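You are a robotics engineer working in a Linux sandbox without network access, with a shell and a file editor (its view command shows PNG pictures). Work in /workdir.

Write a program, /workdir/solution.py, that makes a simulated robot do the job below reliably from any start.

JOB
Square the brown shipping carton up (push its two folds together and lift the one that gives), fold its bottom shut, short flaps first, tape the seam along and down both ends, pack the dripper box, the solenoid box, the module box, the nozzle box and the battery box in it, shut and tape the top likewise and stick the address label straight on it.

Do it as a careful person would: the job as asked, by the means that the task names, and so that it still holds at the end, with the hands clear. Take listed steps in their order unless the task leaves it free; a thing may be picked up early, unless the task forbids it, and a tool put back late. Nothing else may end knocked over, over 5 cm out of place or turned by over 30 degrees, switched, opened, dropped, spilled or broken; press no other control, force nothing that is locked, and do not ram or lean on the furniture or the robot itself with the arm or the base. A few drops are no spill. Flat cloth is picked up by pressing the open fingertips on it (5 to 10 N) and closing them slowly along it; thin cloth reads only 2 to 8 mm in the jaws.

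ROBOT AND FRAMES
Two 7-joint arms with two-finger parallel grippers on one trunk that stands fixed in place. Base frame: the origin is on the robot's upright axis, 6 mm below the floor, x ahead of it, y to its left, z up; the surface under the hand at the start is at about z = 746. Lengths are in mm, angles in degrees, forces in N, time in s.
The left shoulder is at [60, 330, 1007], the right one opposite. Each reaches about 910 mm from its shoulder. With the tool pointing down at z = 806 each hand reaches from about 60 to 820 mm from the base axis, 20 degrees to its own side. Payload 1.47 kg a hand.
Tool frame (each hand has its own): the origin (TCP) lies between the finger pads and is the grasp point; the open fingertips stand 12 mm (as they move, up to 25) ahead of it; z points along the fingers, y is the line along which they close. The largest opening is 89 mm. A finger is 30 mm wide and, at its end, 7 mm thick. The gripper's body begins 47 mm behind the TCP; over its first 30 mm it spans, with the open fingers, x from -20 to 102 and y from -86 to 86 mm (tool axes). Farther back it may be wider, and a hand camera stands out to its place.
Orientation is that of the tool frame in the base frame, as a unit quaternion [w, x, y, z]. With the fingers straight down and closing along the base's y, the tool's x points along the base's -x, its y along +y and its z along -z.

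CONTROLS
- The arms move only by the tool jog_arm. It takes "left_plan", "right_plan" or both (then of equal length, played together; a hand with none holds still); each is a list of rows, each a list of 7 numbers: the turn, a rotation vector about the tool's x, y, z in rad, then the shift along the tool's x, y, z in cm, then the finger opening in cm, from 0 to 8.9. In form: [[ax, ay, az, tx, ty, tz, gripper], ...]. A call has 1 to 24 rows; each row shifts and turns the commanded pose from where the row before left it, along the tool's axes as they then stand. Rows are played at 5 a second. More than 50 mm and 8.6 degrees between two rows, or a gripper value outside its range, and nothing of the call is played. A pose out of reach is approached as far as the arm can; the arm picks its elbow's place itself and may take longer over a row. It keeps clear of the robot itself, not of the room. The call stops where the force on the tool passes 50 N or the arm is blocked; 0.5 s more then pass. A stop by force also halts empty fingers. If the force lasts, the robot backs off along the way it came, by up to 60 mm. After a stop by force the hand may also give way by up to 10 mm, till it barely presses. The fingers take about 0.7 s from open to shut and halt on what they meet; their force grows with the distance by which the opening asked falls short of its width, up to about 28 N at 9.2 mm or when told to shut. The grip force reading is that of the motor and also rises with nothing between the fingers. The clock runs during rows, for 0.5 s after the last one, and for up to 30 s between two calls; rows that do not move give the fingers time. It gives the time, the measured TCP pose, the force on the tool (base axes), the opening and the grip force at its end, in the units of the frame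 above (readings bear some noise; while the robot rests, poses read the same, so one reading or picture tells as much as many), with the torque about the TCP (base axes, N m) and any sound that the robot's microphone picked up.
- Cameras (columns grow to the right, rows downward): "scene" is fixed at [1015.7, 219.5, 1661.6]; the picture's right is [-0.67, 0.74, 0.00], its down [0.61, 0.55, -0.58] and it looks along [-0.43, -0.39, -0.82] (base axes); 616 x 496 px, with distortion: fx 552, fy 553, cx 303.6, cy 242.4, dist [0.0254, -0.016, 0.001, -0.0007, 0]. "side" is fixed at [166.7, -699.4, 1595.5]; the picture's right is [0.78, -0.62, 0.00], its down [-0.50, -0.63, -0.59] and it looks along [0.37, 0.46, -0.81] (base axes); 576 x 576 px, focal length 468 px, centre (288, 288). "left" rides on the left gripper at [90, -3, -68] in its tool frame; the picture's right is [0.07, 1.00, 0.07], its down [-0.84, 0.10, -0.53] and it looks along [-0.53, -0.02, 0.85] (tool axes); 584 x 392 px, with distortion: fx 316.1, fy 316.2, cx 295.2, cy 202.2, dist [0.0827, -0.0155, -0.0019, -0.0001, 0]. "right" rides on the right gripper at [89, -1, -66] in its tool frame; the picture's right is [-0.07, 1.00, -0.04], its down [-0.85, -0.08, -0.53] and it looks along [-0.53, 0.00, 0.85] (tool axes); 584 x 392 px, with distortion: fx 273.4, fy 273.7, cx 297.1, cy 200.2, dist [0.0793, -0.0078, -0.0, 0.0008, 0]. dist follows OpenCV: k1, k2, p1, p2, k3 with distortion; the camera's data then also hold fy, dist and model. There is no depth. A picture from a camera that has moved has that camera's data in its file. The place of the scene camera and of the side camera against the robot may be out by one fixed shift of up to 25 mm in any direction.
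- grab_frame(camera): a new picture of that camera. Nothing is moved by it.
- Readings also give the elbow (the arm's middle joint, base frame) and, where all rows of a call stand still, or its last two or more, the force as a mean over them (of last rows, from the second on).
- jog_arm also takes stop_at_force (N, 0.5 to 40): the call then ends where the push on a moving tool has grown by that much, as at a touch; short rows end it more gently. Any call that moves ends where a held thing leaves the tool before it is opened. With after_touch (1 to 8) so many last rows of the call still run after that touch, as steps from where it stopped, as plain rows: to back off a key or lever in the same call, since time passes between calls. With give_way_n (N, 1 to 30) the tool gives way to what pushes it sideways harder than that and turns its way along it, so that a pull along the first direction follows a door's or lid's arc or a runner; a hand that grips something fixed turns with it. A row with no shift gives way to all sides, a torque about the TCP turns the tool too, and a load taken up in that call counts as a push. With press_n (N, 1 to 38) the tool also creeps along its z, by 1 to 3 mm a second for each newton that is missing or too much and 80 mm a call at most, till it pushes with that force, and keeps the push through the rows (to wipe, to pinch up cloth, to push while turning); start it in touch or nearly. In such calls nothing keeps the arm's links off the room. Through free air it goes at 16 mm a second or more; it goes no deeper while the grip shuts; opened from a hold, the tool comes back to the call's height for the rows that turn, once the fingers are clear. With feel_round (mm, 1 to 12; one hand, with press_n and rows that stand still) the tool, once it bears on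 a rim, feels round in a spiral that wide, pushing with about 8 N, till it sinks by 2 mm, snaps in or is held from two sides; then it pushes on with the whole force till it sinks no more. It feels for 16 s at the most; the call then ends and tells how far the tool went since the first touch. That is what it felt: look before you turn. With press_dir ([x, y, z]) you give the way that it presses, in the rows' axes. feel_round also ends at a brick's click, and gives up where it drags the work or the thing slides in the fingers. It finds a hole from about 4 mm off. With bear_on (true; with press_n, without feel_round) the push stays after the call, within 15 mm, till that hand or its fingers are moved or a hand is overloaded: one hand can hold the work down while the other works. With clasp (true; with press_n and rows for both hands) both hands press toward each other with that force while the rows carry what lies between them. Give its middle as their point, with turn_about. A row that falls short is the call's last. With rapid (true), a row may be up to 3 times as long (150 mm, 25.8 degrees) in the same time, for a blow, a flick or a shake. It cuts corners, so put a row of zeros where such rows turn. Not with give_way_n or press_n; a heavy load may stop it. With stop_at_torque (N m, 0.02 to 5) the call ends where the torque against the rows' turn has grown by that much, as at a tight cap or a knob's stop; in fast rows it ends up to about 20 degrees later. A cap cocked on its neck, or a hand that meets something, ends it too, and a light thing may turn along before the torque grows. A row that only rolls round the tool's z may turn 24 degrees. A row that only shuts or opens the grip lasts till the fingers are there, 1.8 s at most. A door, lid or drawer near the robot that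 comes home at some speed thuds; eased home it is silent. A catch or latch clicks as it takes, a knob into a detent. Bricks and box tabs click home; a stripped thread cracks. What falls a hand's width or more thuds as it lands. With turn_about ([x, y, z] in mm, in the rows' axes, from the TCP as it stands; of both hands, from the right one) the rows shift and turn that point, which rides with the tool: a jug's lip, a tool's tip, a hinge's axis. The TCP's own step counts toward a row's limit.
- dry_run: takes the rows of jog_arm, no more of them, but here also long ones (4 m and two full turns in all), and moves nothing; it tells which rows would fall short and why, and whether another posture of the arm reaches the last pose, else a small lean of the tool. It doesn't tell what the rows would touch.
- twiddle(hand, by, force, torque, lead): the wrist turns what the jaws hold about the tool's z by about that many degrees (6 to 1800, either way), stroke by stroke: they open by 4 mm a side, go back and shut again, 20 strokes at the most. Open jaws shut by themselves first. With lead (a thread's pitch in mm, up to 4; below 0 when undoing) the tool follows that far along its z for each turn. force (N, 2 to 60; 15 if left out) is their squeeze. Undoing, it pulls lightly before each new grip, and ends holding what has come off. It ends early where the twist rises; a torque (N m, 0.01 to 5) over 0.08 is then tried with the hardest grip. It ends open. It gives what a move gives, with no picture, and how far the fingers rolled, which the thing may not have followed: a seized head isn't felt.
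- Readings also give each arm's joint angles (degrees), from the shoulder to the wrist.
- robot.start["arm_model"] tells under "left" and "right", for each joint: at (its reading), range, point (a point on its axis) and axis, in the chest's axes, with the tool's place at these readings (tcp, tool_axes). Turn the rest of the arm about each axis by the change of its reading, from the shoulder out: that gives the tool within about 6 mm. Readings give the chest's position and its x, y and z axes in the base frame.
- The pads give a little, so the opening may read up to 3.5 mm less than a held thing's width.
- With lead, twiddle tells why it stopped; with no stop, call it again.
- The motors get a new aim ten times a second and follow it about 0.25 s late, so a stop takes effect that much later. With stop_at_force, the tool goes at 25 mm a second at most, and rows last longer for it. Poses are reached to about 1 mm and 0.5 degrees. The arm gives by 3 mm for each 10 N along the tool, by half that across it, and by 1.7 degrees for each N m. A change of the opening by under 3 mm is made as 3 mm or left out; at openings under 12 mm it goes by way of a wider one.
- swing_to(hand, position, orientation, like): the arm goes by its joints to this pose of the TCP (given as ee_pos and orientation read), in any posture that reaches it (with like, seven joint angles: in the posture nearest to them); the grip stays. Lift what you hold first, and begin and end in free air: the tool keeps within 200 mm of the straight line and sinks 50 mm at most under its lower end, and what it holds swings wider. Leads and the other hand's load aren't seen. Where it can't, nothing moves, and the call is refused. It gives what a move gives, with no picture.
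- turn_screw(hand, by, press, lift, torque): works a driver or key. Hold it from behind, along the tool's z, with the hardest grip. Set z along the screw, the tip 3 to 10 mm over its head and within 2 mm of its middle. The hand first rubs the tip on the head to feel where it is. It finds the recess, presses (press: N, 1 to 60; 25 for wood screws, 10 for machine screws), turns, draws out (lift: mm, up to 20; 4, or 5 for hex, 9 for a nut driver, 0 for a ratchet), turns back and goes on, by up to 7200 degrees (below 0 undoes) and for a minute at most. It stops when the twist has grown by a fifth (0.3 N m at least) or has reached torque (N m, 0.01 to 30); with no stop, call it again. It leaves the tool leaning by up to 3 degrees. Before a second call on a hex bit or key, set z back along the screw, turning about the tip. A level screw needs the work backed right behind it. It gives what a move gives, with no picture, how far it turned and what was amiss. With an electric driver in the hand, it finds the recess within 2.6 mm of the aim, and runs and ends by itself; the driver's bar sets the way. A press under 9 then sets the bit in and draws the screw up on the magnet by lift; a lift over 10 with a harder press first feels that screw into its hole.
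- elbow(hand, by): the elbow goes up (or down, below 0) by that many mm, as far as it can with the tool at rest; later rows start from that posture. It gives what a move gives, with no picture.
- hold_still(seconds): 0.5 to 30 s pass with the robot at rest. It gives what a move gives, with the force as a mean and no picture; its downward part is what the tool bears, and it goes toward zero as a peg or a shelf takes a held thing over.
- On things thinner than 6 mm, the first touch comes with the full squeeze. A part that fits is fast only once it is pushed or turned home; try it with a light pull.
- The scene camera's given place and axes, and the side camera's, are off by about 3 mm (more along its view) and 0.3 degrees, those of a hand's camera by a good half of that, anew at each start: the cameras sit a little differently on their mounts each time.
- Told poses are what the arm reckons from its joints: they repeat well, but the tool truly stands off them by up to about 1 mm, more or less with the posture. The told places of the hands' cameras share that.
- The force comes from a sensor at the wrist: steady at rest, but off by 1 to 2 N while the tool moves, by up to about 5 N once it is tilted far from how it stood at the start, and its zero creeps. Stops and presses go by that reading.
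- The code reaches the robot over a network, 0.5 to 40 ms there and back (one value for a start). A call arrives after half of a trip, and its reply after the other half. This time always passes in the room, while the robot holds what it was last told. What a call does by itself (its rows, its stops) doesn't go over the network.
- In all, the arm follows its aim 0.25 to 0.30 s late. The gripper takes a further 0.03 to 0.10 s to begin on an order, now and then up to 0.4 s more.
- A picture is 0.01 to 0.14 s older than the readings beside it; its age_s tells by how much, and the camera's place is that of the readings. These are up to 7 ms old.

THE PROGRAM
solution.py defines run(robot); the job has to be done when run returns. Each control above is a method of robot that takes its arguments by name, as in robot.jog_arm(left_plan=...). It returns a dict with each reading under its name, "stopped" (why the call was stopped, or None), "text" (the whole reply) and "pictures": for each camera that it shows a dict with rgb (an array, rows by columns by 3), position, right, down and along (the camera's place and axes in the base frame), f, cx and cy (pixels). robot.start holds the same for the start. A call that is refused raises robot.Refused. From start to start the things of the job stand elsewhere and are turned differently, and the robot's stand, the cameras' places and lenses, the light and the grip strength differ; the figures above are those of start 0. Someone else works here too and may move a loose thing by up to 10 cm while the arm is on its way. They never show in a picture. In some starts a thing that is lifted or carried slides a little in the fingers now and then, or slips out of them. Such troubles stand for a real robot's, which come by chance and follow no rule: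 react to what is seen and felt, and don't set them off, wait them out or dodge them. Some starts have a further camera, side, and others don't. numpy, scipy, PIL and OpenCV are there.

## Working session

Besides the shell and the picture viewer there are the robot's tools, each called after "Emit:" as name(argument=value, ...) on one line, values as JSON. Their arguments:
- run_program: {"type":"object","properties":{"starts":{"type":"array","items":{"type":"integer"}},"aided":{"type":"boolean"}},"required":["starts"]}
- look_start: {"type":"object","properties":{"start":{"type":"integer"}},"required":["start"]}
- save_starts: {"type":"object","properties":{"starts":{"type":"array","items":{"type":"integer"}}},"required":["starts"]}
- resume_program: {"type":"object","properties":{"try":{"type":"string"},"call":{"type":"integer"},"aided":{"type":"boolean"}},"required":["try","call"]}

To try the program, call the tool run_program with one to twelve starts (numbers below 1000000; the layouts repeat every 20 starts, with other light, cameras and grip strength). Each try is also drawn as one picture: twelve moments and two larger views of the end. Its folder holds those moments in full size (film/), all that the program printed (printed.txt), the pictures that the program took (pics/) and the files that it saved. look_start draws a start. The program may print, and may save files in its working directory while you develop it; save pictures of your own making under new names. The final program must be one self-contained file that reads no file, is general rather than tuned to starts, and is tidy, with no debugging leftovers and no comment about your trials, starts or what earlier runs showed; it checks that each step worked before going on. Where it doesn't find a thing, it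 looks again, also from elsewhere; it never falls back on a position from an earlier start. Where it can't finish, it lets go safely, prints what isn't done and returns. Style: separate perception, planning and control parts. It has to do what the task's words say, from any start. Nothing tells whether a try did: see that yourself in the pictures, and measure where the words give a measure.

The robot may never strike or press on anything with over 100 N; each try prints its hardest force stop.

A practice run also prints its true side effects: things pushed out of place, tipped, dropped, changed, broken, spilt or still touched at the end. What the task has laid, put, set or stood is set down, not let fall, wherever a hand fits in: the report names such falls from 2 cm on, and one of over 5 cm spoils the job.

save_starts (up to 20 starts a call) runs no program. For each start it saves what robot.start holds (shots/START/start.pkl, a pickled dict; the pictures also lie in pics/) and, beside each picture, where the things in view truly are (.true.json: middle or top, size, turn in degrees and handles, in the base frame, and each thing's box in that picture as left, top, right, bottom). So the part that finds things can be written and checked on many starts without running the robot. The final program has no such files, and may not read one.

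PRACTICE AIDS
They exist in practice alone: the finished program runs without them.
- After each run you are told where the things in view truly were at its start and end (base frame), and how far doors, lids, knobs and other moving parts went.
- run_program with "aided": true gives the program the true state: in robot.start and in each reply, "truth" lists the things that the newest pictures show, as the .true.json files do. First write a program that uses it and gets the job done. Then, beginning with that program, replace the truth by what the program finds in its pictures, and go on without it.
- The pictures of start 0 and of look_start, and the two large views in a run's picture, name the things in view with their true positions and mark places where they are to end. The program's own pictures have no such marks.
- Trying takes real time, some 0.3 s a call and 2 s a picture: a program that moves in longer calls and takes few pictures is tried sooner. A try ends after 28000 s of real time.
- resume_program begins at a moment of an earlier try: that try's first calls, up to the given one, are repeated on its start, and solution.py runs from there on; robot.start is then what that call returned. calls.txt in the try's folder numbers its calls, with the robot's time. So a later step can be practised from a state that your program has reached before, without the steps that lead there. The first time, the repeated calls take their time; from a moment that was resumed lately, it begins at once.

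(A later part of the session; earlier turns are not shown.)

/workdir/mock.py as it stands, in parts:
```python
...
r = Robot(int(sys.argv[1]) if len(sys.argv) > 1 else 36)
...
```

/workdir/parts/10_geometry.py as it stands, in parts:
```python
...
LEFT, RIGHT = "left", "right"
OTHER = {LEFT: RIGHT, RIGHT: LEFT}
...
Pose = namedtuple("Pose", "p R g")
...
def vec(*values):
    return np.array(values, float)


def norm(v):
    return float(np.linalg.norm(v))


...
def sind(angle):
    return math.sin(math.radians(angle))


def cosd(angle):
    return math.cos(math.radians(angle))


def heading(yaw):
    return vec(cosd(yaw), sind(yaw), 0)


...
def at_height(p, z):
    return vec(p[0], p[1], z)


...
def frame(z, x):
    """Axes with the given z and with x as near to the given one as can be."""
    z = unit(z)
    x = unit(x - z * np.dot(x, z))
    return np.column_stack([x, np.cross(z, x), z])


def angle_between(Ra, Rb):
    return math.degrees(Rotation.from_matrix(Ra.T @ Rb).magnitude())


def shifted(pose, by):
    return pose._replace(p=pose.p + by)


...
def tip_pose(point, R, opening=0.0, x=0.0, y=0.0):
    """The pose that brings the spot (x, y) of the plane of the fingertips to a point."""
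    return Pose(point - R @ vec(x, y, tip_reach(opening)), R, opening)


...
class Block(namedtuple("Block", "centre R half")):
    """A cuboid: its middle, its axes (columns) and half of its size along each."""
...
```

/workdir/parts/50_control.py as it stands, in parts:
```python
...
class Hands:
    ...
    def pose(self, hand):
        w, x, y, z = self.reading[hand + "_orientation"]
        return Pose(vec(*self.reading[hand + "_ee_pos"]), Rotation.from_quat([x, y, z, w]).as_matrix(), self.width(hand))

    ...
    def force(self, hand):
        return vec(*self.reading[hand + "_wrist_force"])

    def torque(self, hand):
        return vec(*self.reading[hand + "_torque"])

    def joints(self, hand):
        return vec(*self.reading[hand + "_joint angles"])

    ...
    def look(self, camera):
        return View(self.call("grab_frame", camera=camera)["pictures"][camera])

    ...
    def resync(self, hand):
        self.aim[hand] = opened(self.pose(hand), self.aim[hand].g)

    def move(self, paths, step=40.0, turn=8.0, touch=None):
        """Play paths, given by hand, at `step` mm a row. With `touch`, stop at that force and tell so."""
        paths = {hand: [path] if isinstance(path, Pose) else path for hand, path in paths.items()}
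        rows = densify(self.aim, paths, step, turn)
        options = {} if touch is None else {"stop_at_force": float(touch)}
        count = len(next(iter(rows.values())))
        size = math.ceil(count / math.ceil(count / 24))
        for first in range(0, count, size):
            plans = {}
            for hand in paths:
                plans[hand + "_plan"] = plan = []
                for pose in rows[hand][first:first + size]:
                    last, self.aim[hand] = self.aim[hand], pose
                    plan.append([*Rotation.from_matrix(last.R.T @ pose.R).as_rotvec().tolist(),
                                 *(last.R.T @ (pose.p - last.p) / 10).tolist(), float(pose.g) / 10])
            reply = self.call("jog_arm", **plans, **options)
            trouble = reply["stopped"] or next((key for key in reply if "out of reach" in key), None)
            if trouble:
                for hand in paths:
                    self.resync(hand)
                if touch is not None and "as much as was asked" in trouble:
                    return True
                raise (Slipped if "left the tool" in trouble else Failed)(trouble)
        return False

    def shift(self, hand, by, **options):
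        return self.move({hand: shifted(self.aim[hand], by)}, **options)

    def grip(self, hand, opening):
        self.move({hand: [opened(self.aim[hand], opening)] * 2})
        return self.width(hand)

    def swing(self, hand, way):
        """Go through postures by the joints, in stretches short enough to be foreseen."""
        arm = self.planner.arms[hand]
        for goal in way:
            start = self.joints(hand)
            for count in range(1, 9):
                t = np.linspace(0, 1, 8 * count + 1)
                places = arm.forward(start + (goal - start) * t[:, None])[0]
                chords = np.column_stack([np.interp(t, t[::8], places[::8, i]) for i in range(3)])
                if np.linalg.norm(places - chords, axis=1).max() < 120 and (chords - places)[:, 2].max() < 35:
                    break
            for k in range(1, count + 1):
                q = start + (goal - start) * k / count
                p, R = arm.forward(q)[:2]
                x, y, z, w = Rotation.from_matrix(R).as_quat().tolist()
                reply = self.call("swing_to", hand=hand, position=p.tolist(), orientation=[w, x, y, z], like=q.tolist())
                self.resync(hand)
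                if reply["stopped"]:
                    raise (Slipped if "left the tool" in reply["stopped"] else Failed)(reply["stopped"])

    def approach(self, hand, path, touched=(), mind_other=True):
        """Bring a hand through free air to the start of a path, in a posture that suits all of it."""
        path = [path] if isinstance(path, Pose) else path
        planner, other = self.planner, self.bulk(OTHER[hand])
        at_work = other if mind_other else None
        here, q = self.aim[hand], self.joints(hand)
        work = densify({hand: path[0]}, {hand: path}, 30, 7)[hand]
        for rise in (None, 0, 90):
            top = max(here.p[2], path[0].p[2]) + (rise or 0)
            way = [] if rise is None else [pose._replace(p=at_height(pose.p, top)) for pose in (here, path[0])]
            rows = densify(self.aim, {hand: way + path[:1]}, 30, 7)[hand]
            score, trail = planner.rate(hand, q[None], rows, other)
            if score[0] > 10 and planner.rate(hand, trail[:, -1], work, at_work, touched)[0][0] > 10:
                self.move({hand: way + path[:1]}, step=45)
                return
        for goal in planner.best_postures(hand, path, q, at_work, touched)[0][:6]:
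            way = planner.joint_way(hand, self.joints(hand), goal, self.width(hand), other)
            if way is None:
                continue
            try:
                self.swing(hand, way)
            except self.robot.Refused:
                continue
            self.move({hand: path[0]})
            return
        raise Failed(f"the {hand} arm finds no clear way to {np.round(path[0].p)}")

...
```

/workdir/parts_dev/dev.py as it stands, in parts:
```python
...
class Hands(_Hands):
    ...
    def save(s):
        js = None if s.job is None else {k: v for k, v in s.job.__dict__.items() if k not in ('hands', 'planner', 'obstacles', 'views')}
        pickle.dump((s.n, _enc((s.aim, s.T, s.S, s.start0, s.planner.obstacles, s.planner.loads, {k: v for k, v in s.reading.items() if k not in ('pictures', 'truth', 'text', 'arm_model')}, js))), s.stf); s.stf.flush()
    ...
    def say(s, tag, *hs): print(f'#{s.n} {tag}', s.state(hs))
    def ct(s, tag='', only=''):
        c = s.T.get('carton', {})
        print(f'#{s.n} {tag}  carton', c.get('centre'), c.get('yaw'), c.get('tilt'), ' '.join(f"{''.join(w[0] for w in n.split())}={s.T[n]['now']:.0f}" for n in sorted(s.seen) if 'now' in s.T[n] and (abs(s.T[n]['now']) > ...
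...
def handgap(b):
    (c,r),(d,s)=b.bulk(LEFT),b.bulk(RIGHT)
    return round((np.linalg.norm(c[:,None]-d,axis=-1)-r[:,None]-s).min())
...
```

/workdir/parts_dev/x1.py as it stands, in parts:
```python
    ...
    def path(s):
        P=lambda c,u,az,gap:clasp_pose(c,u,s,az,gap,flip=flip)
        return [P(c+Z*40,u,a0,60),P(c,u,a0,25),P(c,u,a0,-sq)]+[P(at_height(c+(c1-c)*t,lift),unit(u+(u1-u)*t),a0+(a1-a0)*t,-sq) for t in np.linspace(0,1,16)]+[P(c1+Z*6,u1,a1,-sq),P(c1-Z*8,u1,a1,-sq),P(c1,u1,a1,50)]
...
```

```bash
cd /workdir
cat > parts_dev/x4.py <<'E'
def gp(roller,d,e,lean=30):
    a=-d*cosd(e)-Z*sind(e); bb=-Z*cosd(e)+d*sind(e); z=np.cross(a,bb)
    return Pose(roller-198*a-37*bb-3*z,frame(z*cosd(lean)+a*sind(lean),a),0)
def main(b):
    c,u=vec(533.5,-39.5,873),heading(-91.4); n=np.cross(Z,u); zt=736; top=at_height(c,921)
    ob=b.planner.obstacles
    ob['carton']=Block(c,np.eye(3),vec(95,115,50))
    b.move({LEFT:shifted(b.aim[LEFT],-u*40),RIGHT:shifted(b.aim[RIGHT],u*40)},step=10); b.say('slid',LEFT,RIGHT)
    def hold(x,g,ln,lu,dz=-3):
        R=frame(-Z+u*lu+n*ln,u); sy=-np.sign(R[:,1]@n)
        return tip_pose(top-u*x-n*34+Z*dz,R,g,x=-15,y=sy*(g/2+7))
    b.move({LEFT:[hold(52,g,.5,.45) for g in (15,30,45,56)]+[hold(52,56,l,.45) for l in (.3,.15,0)]},step=10); b.say('hold',LEFT,RIGHT); b.look('side'); b.ct()
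    b.move({LEFT:[hold(70,56,0,.8),hold(90,56,0,1.2)]},step=10); b.shift(RIGHT,Z*60+u*30); b.say('hold',LEFT); b.look('side'); b.ct()
    t=b.T['red tape gun']; print(t); a=heading(t['yaw']); bb=np.cross(a,Z)
    P=Pose(at_height(vec(*t['centre'])-55*a+15*bb,zt+32),frame(-Z*cosd(30)+a*sind(30),a),50)
    b.approach(RIGHT,[shifted(P,Z*90),P],['gun','bench']); b.look('right'); b.move({RIGHT:P},step=20,touch=10); b.grip(RIGHT,0); b.say('grip',RIGHT); print(b.torque(RIGHT)*1000)
    b.look('right')
    b.shift(RIGHT,Z*15,step=3); b.shift(RIGHT,Z*100,step=20); b.say('lift',RIGHT); print(b.torque(RIGHT)*1000); b.look('right'); print(b.T['red tape gun'])
    del ob['gun']
    L=[(38,-9,62),(100,30,32),(138,45,32),(-100,15,22),(-135,15,22)]
    b.planner.loads[RIGHT]=np.array([[*(P.R.T@((x+55)*a+(y-15)*bb-3*Z)),r] for x,y,r in L])
    W=[(-175,-45,85),(-126,-45,85),(-126,12,85),(60,12,85),(126,12,45),(126,-50,40),(140,-50,75)]
    b.approach(RIGHT,[gp(top-u*x+Z*z,-u,e) for x,z,e in W],['carton'],mind_other=False); b.say('ready',RIGHT); print(b.joints(RIGHT))
    for k in ('right','side','scene','left'): b.look(k)
    print(b.T['red tape gun'])
E
./b x4 022_start36 129 && python3 mock.py | cut -c1-170 | tail -12; cut -c1-70 /tmp/mock/trace.txt | tail
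```

```text
#134 hold | l [537.5  57.7 946.2] e[ 0.6 -0.2  2.5] a0 F[0. 0. 0.] w56.0
#135   carton [442.0, -37.0, 873.0] -91.0 90 
{'name': 'red tape gun', 'centre': [663.0, -307.0, 765.0], 'size': [307.0, 125.0, 58.0], 'yaw': 82.0, 'tilt': 0, 'foot_top_z': [736.0, 794.0], 'handles': [[667.0, -402.0,
#139 grip | r [ 668.9 -361.9  772.9] e[-1.3  1.7  4.9] a1 F[0. 0. 0.] w0.0
[0. 0. 0.]
#142 lift | r [ 669.1 -360.9  887.8] e[-1.1  2.7  4.8] a1 F[0. 0. 0.] w0.0
[0. 0. 0.]
{'name': 'red tape gun', 'centre': [663.0, -307.0, 765.0], 'size': [307.0, 125.0, 58.0], 'yaw': 82.0, 'tilt': 0, 'foot_top_z': [736.0, 794.0], 'handles': [[667.0, -402.0,
#145 ready | r [ 525.7 -234.  1076.5] e[0. 0. 0.] a0 F[0. 0. 0.] w0.0
[  -8.1  -29.4   13.8  148.   -70.1    4.  -105.8]
{'name': 'red tape gun', 'centre': [663.0, -307.0, 765.0], 'size': [307.0, 125.0, 58.0], 'yaw': 82.0, 'tilt': 0, 'foot_top_z': [736.0, 794.0], 'handles': [[667.0, -402.0,
#149 end, real 0s cpu 1s
#140 pic right
#141 t288 jog_a shift | r [ 668.9 -361.7  787.9] e[-1.3  1.8  4.9] a1 
#142 t290 jog_a shift | r [ 669.1 -360.9  887.8] e[-1.1  2.7  4.8] a1 
#143 pic right
#144 t293 swing approach | r [ 525.7 -234.  1076.5] e[-144.5  129.6  1
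#145 t293 jog_a approach | r [ 525.7 -234.  1076.5] e[0. 0. 0.] a0 F[0
#146 pic right
#147 pic side
#148 pic scene
#149 pic left
```

```bash
cd /workdir && python3 - <<'E'
s=open('parts/50_control.py').read()
s=s.replace("""                self.move({hand: way + path[:1]}, step=45)
                return""","""                self.move({hand: way + path[:1]}, step=45)
                return self.settle(hand, path[0])""")
s=s.replace("""            self.move({hand: path[0]})
            return
""","""            return self.settle(hand, path[0])
""")
s=s.replace('''    def swing(self''','''    def settle(self, hand, pose):
        """In free air, take out what the hand stands off a pose."""
        actual = self.pose(hand)
        if norm(actual.p - pose.p) > 1.3 or angle_between(actual.R, pose.R) > 0.6 or self.aim[hand].g != pose.g:
            self.resync(hand)
            self.move({hand: pose})

    def swing(self''')
open('parts/50_control.py','w').write(s)
E
./b x4 022_start36 129 && python3 mock.py | cut -c1-170 | tail -1
```

```text
#149 end, real 0s cpu 1s
```

Emit:
resume_program(try="022_start36", call=129, aided=true)

```text
start 36: the program ran to its end; ended at 298 s after 20 calls; force stops 0; side effects: pk carton back bottom is still touched; pk carton front bottom is still touched; pk gun is still touched; picture: runs/023_start36/film.png
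truly, at the start (base frame, mm): brown shipping carton middle [498.0, 73.0, 738.0], turned -96.0 degrees; dripper box middle [722.0, 221.0, 756.0], turned -41.0 degrees; brown shipping carton inside top [459.0, 77.0, 830.0], turned -96.0 degrees; solenoid box middle [326.0, 317.0, 758.0], turned -10.0 degrees; module box middle [300.0, 423.0, 753.0], turned 23.0 degrees; nozzle box middle [335.0, 224.0, 751.0], turned 76.0 degrees; battery box middle [548.0, 241.0, 747.0], turned 17.0 degrees; address label middle [627.0, 381.0, 811.0], turned -47.0 degrees; brown shipping carton back wall middle [480.0, -106.0, 748.0], turned to 178.0 degrees (shut 90.0, open 0.0); brown shipping carton left wall middle [500.0, 93.0, 745.0], turned to 2.0 degrees (shut 90.0, open 0.0); brown shipping carton back bottom flap middle [389.0, -96.0, 748.0], turned to 0.0 degrees (shut 90.0, open 0.0); brown shipping carton left bottom flap middle [413.0, 102.0, 745.0], turned to 0.0 degrees (shut 90.0, open 0.0); brown shipping carton front bottom flap middle [408.0, 83.0, 738.0], turned to 0.0 degrees (shut 90.0, open 0.0); brown shipping carton right wall middle [478.0, -126.0, 741.0], turned to 2.0 degrees (shut 90.0, open 0.0); brown shipping carton right bottom flap middle [391.0, -117.0, 741.0], turned to -0.0 degrees (shut 90.0, open 0.0); brown shipping carton back top flap middle [571.0, -115.0, 748.0], turned to 0.0 degrees (shut 90.0, open 0.0)
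truly, at the end (base frame, mm): brown shipping carton middle [443.0, -33.0, 873.0], turned -91.0 degrees; dripper box middle [722.0, 221.0, 756.0], turned -41.0 degrees; brown shipping carton inside top [535.0, -35.0, 913.0], turned -91.0 degrees; solenoid box middle [326.0, 317.0, 758.0], turned -10.0 degrees; module box middle [300.0, 423.0, 753.0], turned 23.0 degrees; nozzle box middle [429.0, 390.0, 751.0], turned 0.0 degrees; battery box middle [449.0, 470.0, 747.0], turned 0.0 degrees; address label middle [627.0, 381.0, 811.0], turned -47.0 degrees; brown shipping carton left bottom flap middle [535.0, 28.0, 915.0], turned to 89.7 degrees (shut 90.0, open 0.0); brown shipping carton left wall middle [538.0, 73.0, 873.0], turned to 87.9 degrees (shut 90.0, open 0.0); red tape gun middle [539.0, -256.0, 1021.0], turned -16.0 degrees; brown shipping carton front bottom flap middle [489.0, -34.0, 919.0], turned to 89.0 degrees (shut 90.0, open 0.0); brown shipping carton back bottom flap middle [581.0, -43.0, 919.0], turned to 89.0 degrees (shut 90.0, open 0.0); brown shipping carton back wall middle [627.0, -44.0, 873.0], turned to 92.1 degrees (shut 90.0, open 0.0); brown shipping carton left top flap middle [538.0, 73.0, 785.0], turned to 0.0 degrees (shut 90.0, open 0.0); brown shipping carton right bottom flap middle [535.0, -105.0, 915.0], turned to 89.7 degrees (shut 90.0, open 0.0)
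truly, parts that move: brown shipping carton back wall turns from 90 (shut) to 0 (open) degrees: 178 at the start, 89.5 to 178 on the way, 92.1 at the end; brown shipping carton left wall turns from 90 (shut) to 0 (open) degrees: 2 at the start, 2 to 90.5 on the way, 87.9 at the end; brown shipping carton back bottom flap turns from 90 (shut) to 0 (open) degrees: 0 at the start, 0 to 90.3 on the way, 89 at the end; brown shipping carton left bottom flap turns from 90 (shut) to 0 (open) degrees: 0 at the start, 0 to 90 on the way, 89.7 at the end; brown shipping carton front bottom flap turns from 90 (shut) to 0 (open) degrees: 0 at the start, 0 to 90.2 on the way, 89 at the end; brown shipping carton right wall turns from 90 (shut) to 0 (open) degrees: 2 at the start, 2 to 90.5 on the way, 87.9 at the end; brown shipping carton right bottom flap turns from 90 (shut) to 0 (open) degrees: -0 at the start, -0 to 90 on the way, 89.7 at the end; brown shipping carton back top flap turns from 90 (shut) to 0 (open) degrees: 0 at the start, 0 to 1.4 on the way, 0.5 at the end
#130 slid | l [491.3   9.5 947.1] e[-0.6 -1.8  1.3] a0 F[ 0.8 -2.   2.5] w0.0 | r [564.1 -84.2 947.9] e[-0.7  4.8  2.3] a0 F[0.9 1.6 2.8] w0.0
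#131 hold | l [536.4   8.3 946.2] e[0.7 0.4 1.8] a0 F[-0.5  1.1  5.1] w56.3 | r [564.5 -85.4 947.9] e[-0.3  3.6  2.3] a1 F[1.1 0.5 2.7] w0.0
#132   carton [443.0, -34.0, 873.0] -91.0 90 bbf=90 fbf=90 lbf=90 lw=88 rbf=90 rw=88
#134 hold | l [537.  57. 946.] e[ 0.1 -0.9  2.3] a0 F[ 0.4 -0.1  6. ] w56.3
#135   carton [443.0, -33.0, 873.0] -91.0 90 bbf=89 fbf=89 lbf=90 lw=88 rbf=90 rw=88
{'name': 'red tape gun', 'centre': [663.0, -307.0, 765.0], 'size': [307.0, 125.0, 58.0], 'yaw': 82.0, 'tilt': 0, 'foot_top_z': [736.0, 794.0], 'handles': [[667.0, -402.0, 765.0]]}
#140 grip | r [ 669.8 -363.1  767.8] e[-0.4  0.5 -0.2] a0 F[ 2.2 -0.7 -0.7] w22.1
[130. 170.  40.]
#143 lift | r [ 669.6 -363.2  882. ] e[-0.6  0.4 -1. ] a0 F[ 0.8 -0.4 -5.7] w22.1
[-210.   50.   70.]
{'name': 'red tape gun', 'centre': [661.0, -304.0, 868.0], 'size': [307.0, 125.0, 58.0], 'yaw': 82.0, 'tilt': 16, 'foot_top_z': [798.0, 939.0], 'handles': [[665.0, -396.0, 894.0]]}
#145 ready | r [ 525.2 -234.4 1075.9] e[0. 0. 0.] a0 F[ 0.   0.9 -4.6] w22.1
[  -7.2  -29.2   12.8  148.   -71.3    4.1 -104.5]
{'name': 'red tape gun', 'centre': [539.0, -256.0, 1021.0], 'size': [307.0, 125.0, 58.0], 'yaw': -16.0, 'tilt': 106, 'foot_top_z': [861.0, 1180.0], 'handles': [[514.0, -232.0, 1109.0]]}
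#149 end, real 40s cpu 1s
```

```bash
cd /workdir && ./m 3 0.9 . 7 && ls runs/023_start36/pics | tail -16 | grep png
```

```text
169_side.png
172_right.png
175_right.png
178_right.png
181_right.png
182_side.png
183_scene.png
184_left.png
```

View /workdir/v/a.png

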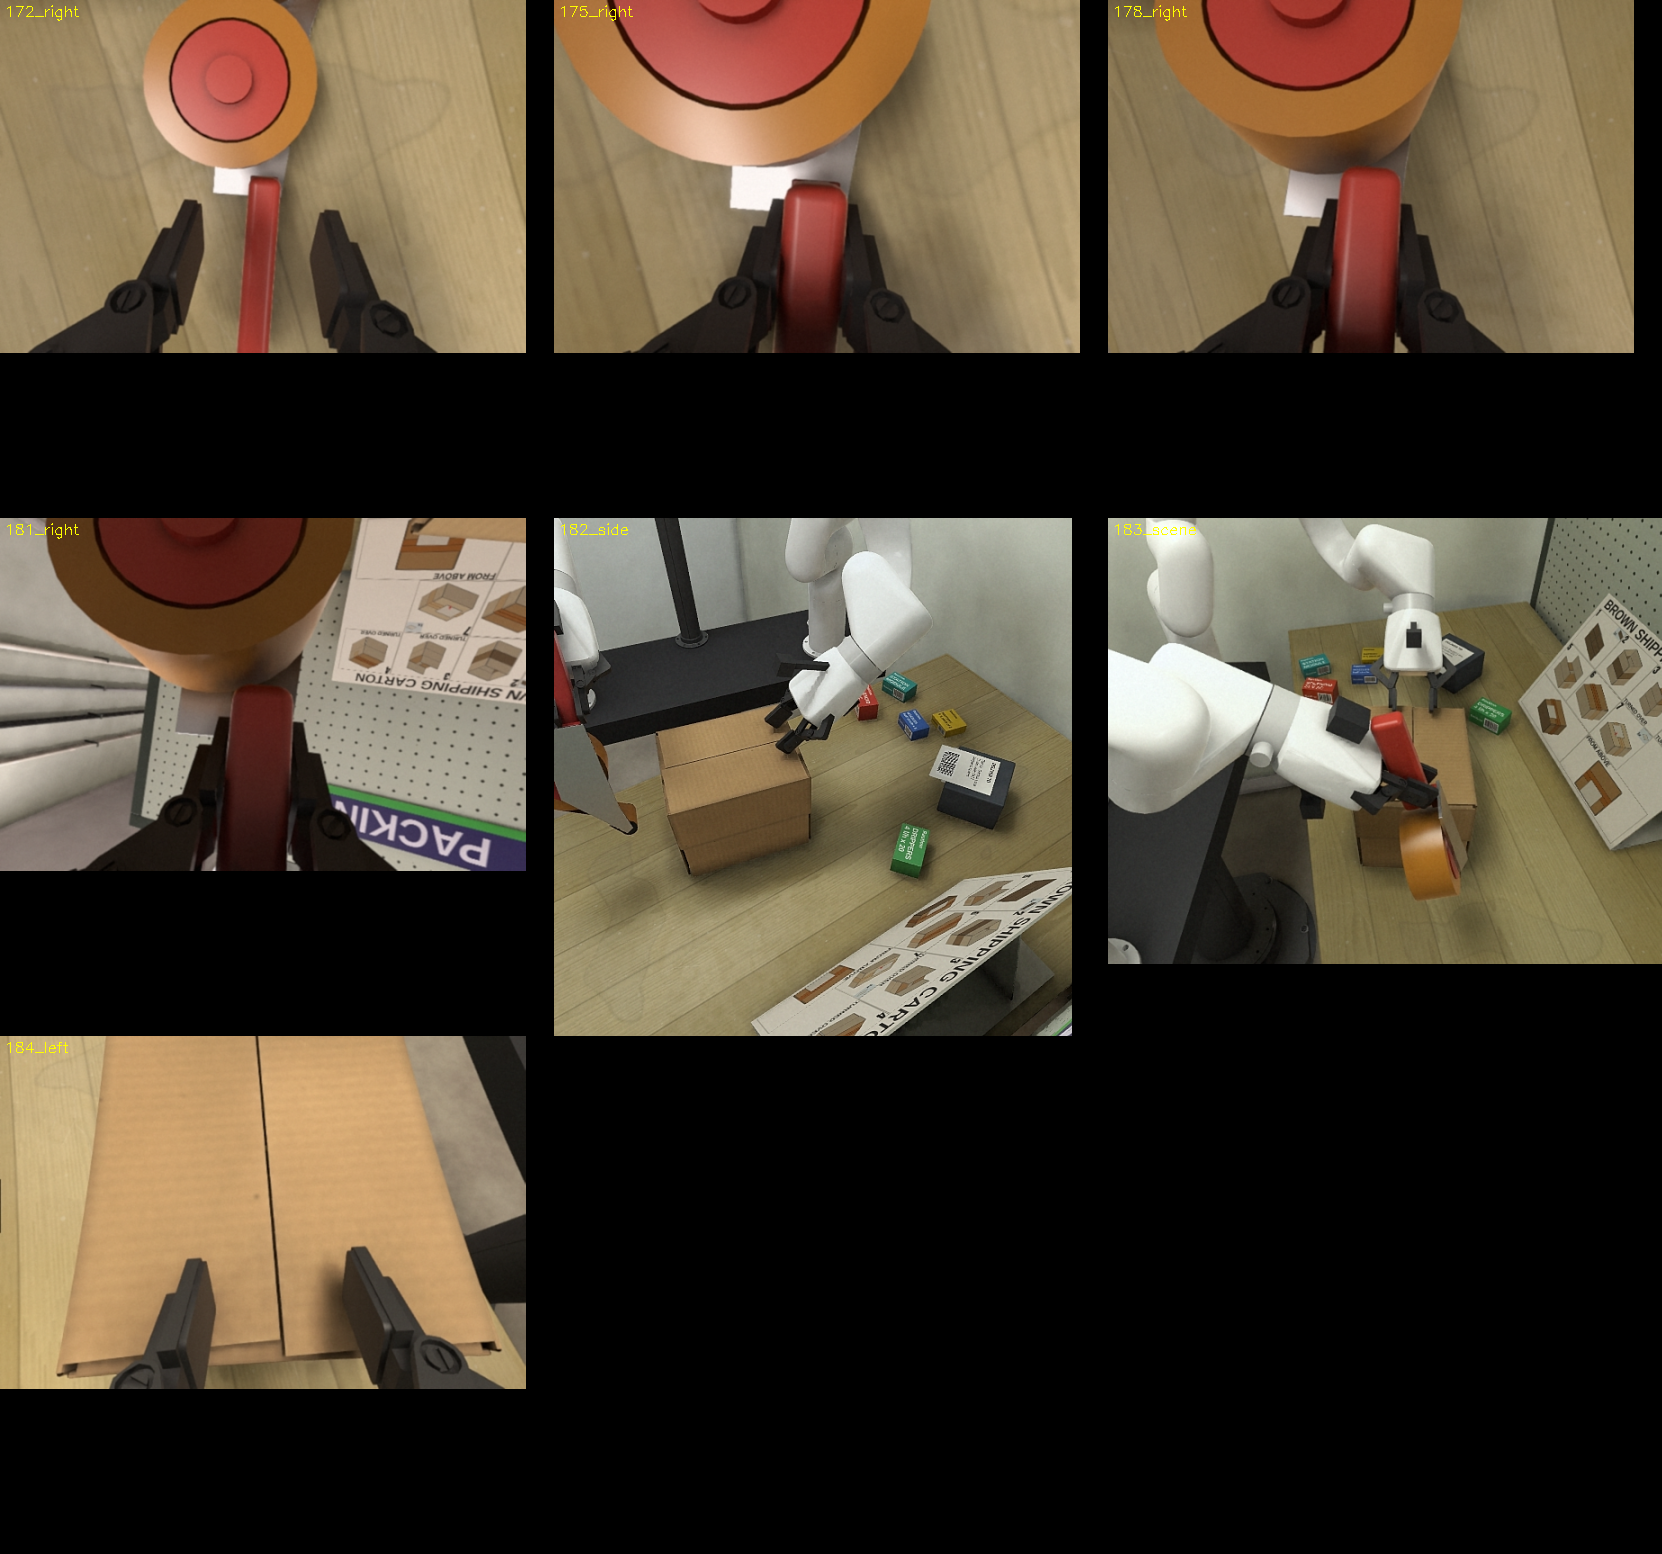

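```bash
cd /workdir
cat > parts_dev/x5.py <<'E'
def gp(roller,d,e,lean=46):
    a=-d*cosd(e)-Z*sind(e); bb=-Z*cosd(e)+d*sind(e); z=np.cross(a,bb)
    return Pose(roller-201.5*a-35.5*bb+2*z,frame(z*cosd(lean)+a*sind(lean),a),0)
def main(b):
    c,u=vec(535,-38.5,873),heading(-91.2); n=np.cross(Z,u); zt=736; top=at_height(c,921); d=-u
    G=lambda x,z,e: gp(top+d*x+Z*z,d,e)
    loc=G(0,0,85); loc=loc.R.T@(top-loc.p)
    def rep(tag):
        P=b.pose(RIGHT); r=P.p+P.R@loc-top; f=b.force(RIGHT)-f0
        print(f'#{b.n}',tag,'roller',vec(r@d,r@n,r[2]),'F',vec(f@d,f@n,f[2]),'w',P.g,'L',b.force(LEFT))
    b.shift(LEFT,-Z*4,step=2)
    b.move({RIGHT:G(-150,-45,85)}); b.settle(RIGHT,G(-150,-45,85)); f0=b.force(RIGHT); rep('ready'); b.look('side'); print(b.T['red tape gun'])
    b.move({RIGHT:G(-115,-45,85)},touch=3,step=3); rep('touch'); b.look('side')
    P=b.pose(RIGHT); x0=(P.p+P.R@loc-top)@d+6
    for x,z in ((x0,-45),(x0,-30),(x0,-15),(x0,-2),(x0+4,4),(x0+12,7),(-80,7),(-40,7),(0,7)):
        b.move({RIGHT:G(x,z,85)},step=5); rep('')
        if z==-15 or x in(-80,0): b.look('side'); b.ct()
    b.look('left'); print(b.T['red tape gun'])
E
./b x5 023_start36 149 && python3 mock.py | cut -c1-170 | tail -3
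```

```text
#166   carton [443.0, -33.0, 873.0] -91.0 90 
{'name': 'red tape gun', 'centre': [539.0, -256.0, 1021.0], 'size': [307.0, 125.0, 58.0], 'yaw': -16.0, 'tilt': 106, 'foot_top_z': [861.0, 1180.0], 'handles': [[514.0, -2
#167 end, real 0s cpu 1s
```

Emit:
resume_program(try="023_start36", call=149, aided=true)

```text
start 36: the program ran to its end; ended at 315 s after 18 calls; force stops 0; side effects: pk carton back bottom is still touched; pk carton front bottom is still touched; pk gun is still touched; picture: runs/024_start36/film.png
truly, at the start (base frame, mm): brown shipping carton middle [498.0, 73.0, 738.0], turned -96.0 degrees; dripper box middle [722.0, 221.0, 756.0], turned -41.0 degrees; brown shipping carton inside top [459.0, 77.0, 830.0], turned -96.0 degrees; solenoid box middle [326.0, 317.0, 758.0], turned -10.0 degrees; module box middle [300.0, 423.0, 753.0], turned 23.0 degrees; nozzle box middle [335.0, 224.0, 751.0], turned 76.0 degrees; battery box middle [548.0, 241.0, 747.0], turned 17.0 degrees; address label middle [627.0, 381.0, 811.0], turned -47.0 degrees; brown shipping carton back wall middle [480.0, -106.0, 748.0], turned to 178.0 degrees (shut 90.0, open 0.0); brown shipping carton left wall middle [500.0, 93.0, 745.0], turned to 2.0 degrees (shut 90.0, open 0.0); brown shipping carton back bottom flap middle [389.0, -96.0, 748.0], turned to 0.0 degrees (shut 90.0, open 0.0); brown shipping carton left bottom flap middle [413.0, 102.0, 745.0], turned to 0.0 degrees (shut 90.0, open 0.0); brown shipping carton front bottom flap middle [408.0, 83.0, 738.0], turned to 0.0 degrees (shut 90.0, open 0.0); brown shipping carton right wall middle [478.0, -126.0, 741.0], turned to 2.0 degrees (shut 90.0, open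 0.0); brown shipping carton right bottom flap middle [391.0, -117.0, 741.0], turned to -0.0 degrees (shut 90.0, open 0.0); brown shipping carton back top flap middle [571.0, -115.0, 748.0], turned to 0.0 degrees (shut 90.0, open 0.0)
truly, at the end (base frame, mm): brown shipping carton middle [444.0, -31.0, 873.0], turned -91.0 degrees; dripper box middle [722.0, 221.0, 756.0], turned -41.0 degrees; brown shipping carton inside top [536.0, -33.0, 912.0], turned -91.0 degrees; solenoid box middle [326.0, 317.0, 758.0], turned -10.0 degrees; module box middle [300.0, 423.0, 753.0], turned 23.0 degrees; nozzle box middle [429.0, 390.0, 751.0], turned 0.0 degrees; battery box middle [449.0, 470.0, 747.0], turned 0.0 degrees; address label middle [627.0, 381.0, 811.0], turned -47.0 degrees; brown shipping carton left bottom flap middle [537.0, 33.0, 915.0], turned to 89.7 degrees (shut 90.0, open 0.0); brown shipping carton left wall middle [539.0, 78.0, 873.0], turned to 89.7 degrees (shut 90.0, open 0.0); red tape gun middle [535.0, -78.0, 1078.0], turned -91.0 degrees; brown shipping carton front bottom flap middle [490.0, -32.0, 919.0], turned to 89.4 degrees (shut 90.0, open 0.0); brown shipping carton back bottom flap middle [582.0, -35.0, 919.0], turned to 89.3 degrees (shut 90.0, open 0.0); brown shipping carton back wall middle [628.0, -36.0, 873.0], turned to 90.3 degrees (shut 90.0, open 0.0); brown shipping carton right bottom flap middle [535.0, -99.0, 915.0], turned to 89.7 degrees (shut 90.0, open 0.0); brown shipping carton left top flap middle [539.0, 78.0, 785.0], turned to 0.0 degrees (shut 90.0, open 0.0)
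truly, parts that move: brown shipping carton back wall turns from 90 (shut) to 0 (open) degrees: 178 at the start, 90.1 to 178 on the way, 90.3 at the end; brown shipping carton left wall turns from 90 (shut) to 0 (open) degrees: 2 at the start, 2 to 89.9 on the way, 89.7 at the end; brown shipping carton back bottom flap turns from 90 (shut) to 0 (open) degrees: 0 at the start, 0 to 90.3 on the way, 89.3 at the end; brown shipping carton left bottom flap turns from 90 (shut) to 0 (open) degrees: 0 at the start, 0 to 90 on the way, 89.7 at the end; brown shipping carton front bottom flap turns from 90 (shut) to 0 (open) degrees: 0 at the start, 0 to 90.3 on the way, 89.4 at the end; brown shipping carton right wall turns from 90 (shut) to 0 (open) degrees: 2 at the start, 2 to 89.9 on the way, 87.9 at the end; brown shipping carton right bottom flap turns from 90 (shut) to 0 (open) degrees: -0 at the start, -0 to 90 on the way, 89.7 at the end; brown shipping carton back top flap turns from 90 (shut) to 0 (open) degrees: 0 at the start, 0 to 0 on the way, 0 at the end
#151 ready roller [-151.2    0.9  -45.3] F [0. 0. 0.] w 22.1 L [ 0.1 -0.7 11. ]
{'name': 'red tape gun', 'centre': [531.0, -228.0, 1023.0], 'size': [307.0, 125.0, 58.0], 'yaw': -91.0, 'tilt': 90, 'foot_top_z': [865.0, 1181.0], 'handles': [[531.0, -203.0, 1115.0]]}
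#153 touch roller [-122.8    0.6  -44.9] F [-1.1 -0.4  0. ] w 22.1 L [0. 1. 6.]
#155 {'heard': 'rip'}
#155  roller [-121.4    0.3  -45.9] F [-3.7 -0.2  0.3] w 22.1 L [-0.5  2.7  6.4]
#156  roller [-120.3    0.5  -31.1] F [-3.6 -0.6  0. ] w 22.1 L [-0.4  3.1  6.4]
#157  roller [-120.     0.6  -16. ] F [-3.2 -0.5 -0.3] w 22.1 L [-0.3  3.3  6.4]
#158   carton [444.0, -32.0, 874.0] -91.0 90 bbf=88 fbf=88 lbf=90 lw=88 rbf=90
#159  roller [-119.6    1.1   -2.2] F [-2.9 -0.2  0.2] w 22.1 L [-0.1  2.5  6.2]
#160 {'heard': 'rip'}
#160  roller [-114.3    0.4    3.6] F [-2.1 -0.4  0.2] w 22.1 L [0.4 2.  6.1]
#161  roller [-106.7    0.5    9. ] F [-3.3 -0.6  3.2] w 22.1 L [0.8 2.4 5.9]
#162 {'heard': 'rip'}
#162  roller [-76.6   0.9  10.6] F [-0.8 -0.7  6.9] w 22.1 L [1.  2.2 3.7]
#163   carton [444.0, -31.0, 873.0] -91.0 90 bbf=89 fbf=89 lbf=90 lw=90 rbf=90
#164 {'heard': 'rip'}
#164  roller [-36.4   1.   10.5] F [-0.9 -0.3  7.8] w 22.1 L [0.7 2.3 4. ]
#165 {'heard': 'rip'}
#165  roller [ 3.4  1.5 10.7] F [-0.6 -0.4  7.2] w 22.1 L [0.7 2.2 3.9]
#166   carton [444.0, -31.0, 873.0] -91.0 90 bbf=89 fbf=89 lbf=90 lw=90 rbf=90
{'name': 'red tape gun', 'centre': [535.0, -78.0, 1078.0], 'size': [307.0, 125.0, 58.0], 'yaw': -91.0, 'tilt': 90, 'foot_top_z': [920.0, 1236.0], 'handles': [[535.0, -53.0, 1170.0]]}
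#167 end, real 30s cpu 1s
```

```bash
cd /workdir && ./m 3 0.9 . 6
```

```text
(no output)
```

View /workdir/v/a.png

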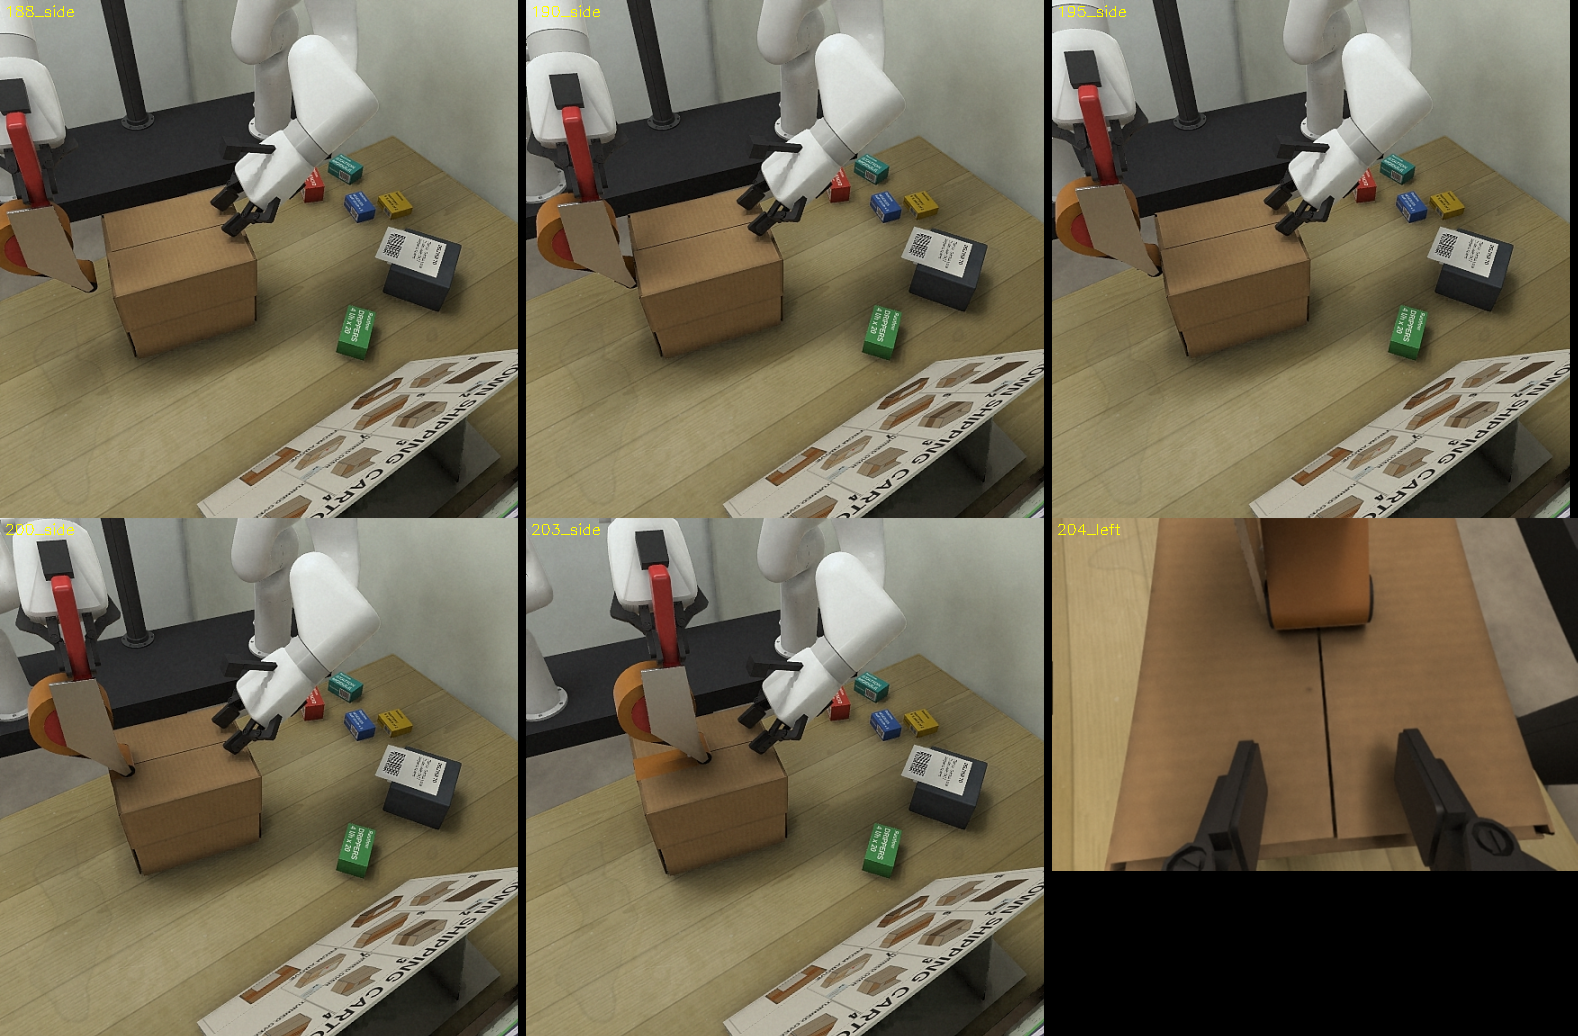

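```bash
cd /workdir
python3 - <<'E'
s=open('/workdir/parts/50_control.py').read()
s=s.replace("""                for hand in paths:
                    self.resync(hand)""","""                for hand in OTHER:
                    self.resync(hand)""")
open('/workdir/parts/50_control.py','w').write(s)
s=open('/workdir/parts_dev/x5.py').read()
s=s[:s.index("    b.shift(LEFT,-Z*4")].replace("vec(535,-38.5,873)","vec(536,-33.5,873)")+'''    f0=vec(0,.9,-4.6)
    b.move({RIGHT:G(45,7,85)},step=8); rep(f'gap {handgap(b)}')
    b.move({LEFT:[shifted(b.aim[LEFT],Z*20+d*20),Pose(top+d*290+Z*10,frame(u-Z*.4,Z),89)]}); b.look('side'); b.ct()
    b.move({RIGHT:G(105,7,85)},step=8); rep('')
    b.move({RIGHT:[G(125,12,85),G(180,12,85)]},step=6); rep('out'); b.look('side'); b.ct()
    for t in range(20,81,10):
        b.move({RIGHT:G(114+66*cosd(t)+12*sind(t),-66*sind(t)+12*cosd(t),85)},step=4); rep(t)
        if t in (40,60,80): b.look('side'); b.ct()
    b.look('left'); b.move({RIGHT:[G(170,-50,85),G(170,60,85)]},step=10); rep('away'); b.look('side'); b.look('left'); b.ct()
'''
open('/workdir/parts_dev/x6.py','w').write(s)
E
./b x6 024_start36 167 && python3 mock.py | cut -c1-170 | tail -22 | grep -v carton
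```

```text
#168 gap 1 roller [48.4  1.6 11.4] F [-0.9  0.   4.6] w 0.0 L [0. 0. 0.]
#171  roller [108.4   1.9  12.3] F [-0.9  0.   4.6] w 0.0 L [0. 0. 0.]
#172 out roller [183.3   2.1  18.5] F [-0.9  0.   4.6] w 0.0 L [0. 0. 0.]
#174 20 roller [183.8   2.2  -4.8] F [-0.9  0.   4.6] w 0.0 L [0. 0. 0.]
#175 30 roller [181.    2.2 -16.2] F [-0.9  0.   4.6] w 0.0 L [0. 0. 0.]
#176 40 roller [176.2   2.2 -26.8] F [-0.9  0.   4.6] w 0.0 L [0. 0. 0.]
#178 50 roller [169.7   2.2 -36.6] F [-0.9  0.   4.6] w 0.0 L [0. 0. 0.]
#179 60 roller [161.6   2.2 -45. ] F [-0.9  0.   4.6] w 0.0 L [0. 0. 0.]
#181 70 roller [152.2   2.2 -51.9] F [-0.9  0.   4.6] w 0.0 L [0. 0. 0.]
#182 80 roller [141.7   2.2 -57.1] F [-0.9  0.   4.6] w 0.0 L [0. 0. 0.]
#185 away roller [172.5   2.   66.3] F [-0.9  0.   4.6] w 0.0 L [0. 0. 0.]
#187 end, real 0s cpu 1s
```

Emit:
resume_program(try="024_start36", call=167, aided=true)

```text
start 36: the program ran to its end; ended at 338 s after 20 calls; force stops 0; side effects: pk gun is still touched; picture: runs/025_start36/film.png
truly, at the start (base frame, mm): brown shipping carton middle [498.0, 73.0, 738.0], turned -96.0 degrees; dripper box middle [722.0, 221.0, 756.0], turned -41.0 degrees; brown shipping carton inside top [459.0, 77.0, 830.0], turned -96.0 degrees; solenoid box middle [326.0, 317.0, 758.0], turned -10.0 degrees; module box middle [300.0, 423.0, 753.0], turned 23.0 degrees; nozzle box middle [335.0, 224.0, 751.0], turned 76.0 degrees; battery box middle [548.0, 241.0, 747.0], turned 17.0 degrees; address label middle [627.0, 381.0, 811.0], turned -47.0 degrees; brown shipping carton back wall middle [480.0, -106.0, 748.0], turned to 178.0 degrees (shut 90.0, open 0.0); brown shipping carton left wall middle [500.0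, 93.0, 745.0], turned to 2.0 degrees (shut 90.0, open 0.0); brown shipping carton back bottom flap middle [389.0, -96.0, 748.0], turned to 0.0 degrees (shut 90.0, open 0.0); brown shipping carton left bottom flap middle [413.0, 102.0, 745.0], turned to 0.0 degrees (shut 90.0, open 0.0); brown shipping carton front bottom flap middle [408.0, 83.0, 738.0], turned to 0.0 degrees (shut 90.0, open 0.0); brown shipping carton right wall middle [478.0, -126.0, 741.0], turned to 2.0 degrees (shut 90.0, open 0.0); brown shipping carton right bottom flap middle [391.0, -117.0, 741.0], turned to -0.0 degrees (shut 90.0, open 0.0); brown shipping carton back top flap middle [571.0, -115.0, 748.0], turned to 0.0 degrees (shut 90.0, open 0.0)
truly, at the end (base frame, mm): brown shipping carton middle [443.0, -75.0, 873.0], turned -91.0 degrees; dripper box middle [722.0, 221.0, 756.0], turned -41.0 degrees; brown shipping carton inside top [534.0, -77.0, 912.0], turned -91.0 degrees; solenoid box middle [326.0, 317.0, 758.0], turned -10.0 degrees; module box middle [300.0, 423.0, 753.0], turned 23.0 degrees; nozzle box middle [429.0, 390.0, 751.0], turned 0.0 degrees; battery box middle [449.0, 470.0, 747.0], turned 0.0 degrees; address label middle [627.0, 381.0, 811.0], turned -47.0 degrees; red tape gun middle [539.0, 96.0, 1131.0], turned -95.0 degrees; brown shipping carton left wall middle [537.0, 35.0, 873.0], turned to 89.7 degrees (shut 90.0, open 0.0); label feeder middle [646.0, 399.0, 774.0], turned -47.0 degrees; brown shipping carton left top flap middle [537.0, 35.0, 785.0], turned to 0.0 degrees (shut 90.0, open 0.0); brown shipping carton left bottom flap middle [536.0, -11.0, 915.0], turned to 89.7 degrees (shut 90.0, open 0.0); brown shipping carton back bottom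 flap middle [581.0, -79.0, 919.0], turned to 89.3 degrees (shut 90.0, open 0.0); brown shipping carton front bottom flap middle [488.0, -76.0, 919.0], turned to 89.4 degrees (shut 90.0, open 0.0); brown shipping carton back wall middle [626.0, -79.0, 873.0], turned to 90.3 degrees (shut 90.0, open 0.0)
truly, parts that move: brown shipping carton back wall turns from 90 (shut) to 0 (open) degrees: 178 at the start, 90.3 to 178 on the way, 90.3 at the end; brown shipping carton left wall turns from 90 (shut) to 0 (open) degrees: 2 at the start, 2 to 89.7 on the way, 89.7 at the end; brown shipping carton back bottom flap turns from 90 (shut) to 0 (open) degrees: 0 at the start, 0 to 90.3 on the way, 89.3 at the end; brown shipping carton left bottom flap turns from 90 (shut) to 0 (open) degrees: 0 at the start, 0 to 90 on the way, 89.7 at the end; brown shipping carton front bottom flap turns from 90 (shut) to 0 (open) degrees: 0 at the start, 0 to 90.3 on the way, 89.4 at the end; brown shipping carton right wall turns from 90 (shut) to 0 (open) degrees: 2 at the start, 2 to 2 on the way, 2 at the end; brown shipping carton right bottom flap turns from 90 (shut) to 0 (open) degrees: -0 at the start, -0 to 90 on the way, 89.7 at the end; brown shipping carton back top flap turns from 90 (shut) to 0 (open) degrees: 0 at the start, 0 to 0 on the way, 0 at the end
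#168 {'heard': 'rip, rip'}
#168 gap 1 roller [48.2  1.1 10.5] F [-1.3  0.5  7.3] w 22.1 L [0.5 2.3 4. ]
#170   carton [444.0, -31.0, 873.0] -91.0 90 bbf=89 fbf=89 lbf=90 lw=90 rbf=90
#171 {'heard': 'rip'}
#171  roller [108.5   1.1  10.6] F [-0.6  0.5  3.5] w 22.1 L [0.9 1.3 0.8]
#172 out roller [182.    1.5  15.1] F [-0.6  0.1  0.5] w 22.1 L [0.9 1.3 0.8]
#173   carton [444.0, -31.0, 873.0] -91.0 90 bbf=89 fbf=89 lbf=90 lw=90
#174 20 roller [183.2   2.1  -7. ] F [-0.2  0.2  1. ] w 22.1 L [0.9 1.2 0.9]
#175 30 roller [179.6   2.1 -19.5] F [-0.5  0.   0.9] w 22.1 L [0.9 1.2 1. ]
#176 40 roller [174.9   1.8 -29.2] F [-0.3  0.1  0.9] w 22.1 L [1.  1.4 0.9]
#177   carton [444.0, -31.0, 873.0] -91.0 90 bbf=89 fbf=89 lbf=90 lw=90
#178 50 roller [169.    1.6 -39.5] F [-0.5  0.3  0.9] w 22.1 L [1.  1.3 0.9]
#179 60 roller [161.9   1.  -45.9] F [0.8 0.8 3.3] w 22.1 L [1.  1.4 0.8]
#180   carton [444.0, -31.0, 873.0] -91.0 90 bbf=89 fbf=89 lbf=90 lw=90 rbf=90
#181 {'heard': 'snap'}
#181 70 roller [151.    0.9 -54.3] F [-0.3  0.2  0.8] w 22.1 L [1.2 1.1 0.7]
#182 80 roller [139.8   1.  -59.9] F [-0.4  0.6  0.9] w 22.1 L [1.2 1.3 0.8]
#183   carton [443.0, -75.0, 873.0] -91.0 90 bbf=89 fbf=89 lbf=90 lw=90
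#185 away roller [171.5   1.3  63.3] F [-0.3  0.4  0.6] w 22.1 L [1.2 1.2 0.7]
#187   carton [443.0, -75.0, 873.0] -91.0 90 bbf=89 fbf=89 lbf=90 lw=90
#187 end, real 29s cpu 1s
```

```bash
cd /workdir && ./m 3 0.9 . 7; python3 - <<'E'
from PIL import Image
import glob
fs=sorted(glob.glob('/workdir/runs/025_start36/pics/*.png'))[-7:]
print(fs)
W=Image.new('RGB',(1600,800))
k=0
for f in fs:
    if 'side' in f: W.paste(Image.open(f).crop((180,160,380,400)).resize((320,384),Image.LANCZOS),(320*k,0)); k+=1
k=0
for f in fs:
    if 'left' in f: W.paste(Image.open(f),(600*k,400)); k+=1
W.save('/workdir/v/a.png')
E
```

```text
['/workdir/runs/025_start36/pics/212_side.png', '/workdir/runs/025_start36/pics/216_side.png', '/workdir/runs/025_start36/pics/219_side.png', '/workdir/runs/025_start36/pics/223_side.png', '/workdir/runs/025_start36/pics/224_left.png', '/workdir/runs/025_start36/pics/226_side.png', '/workdir/runs/025_start36/pics/227_left.png']
```

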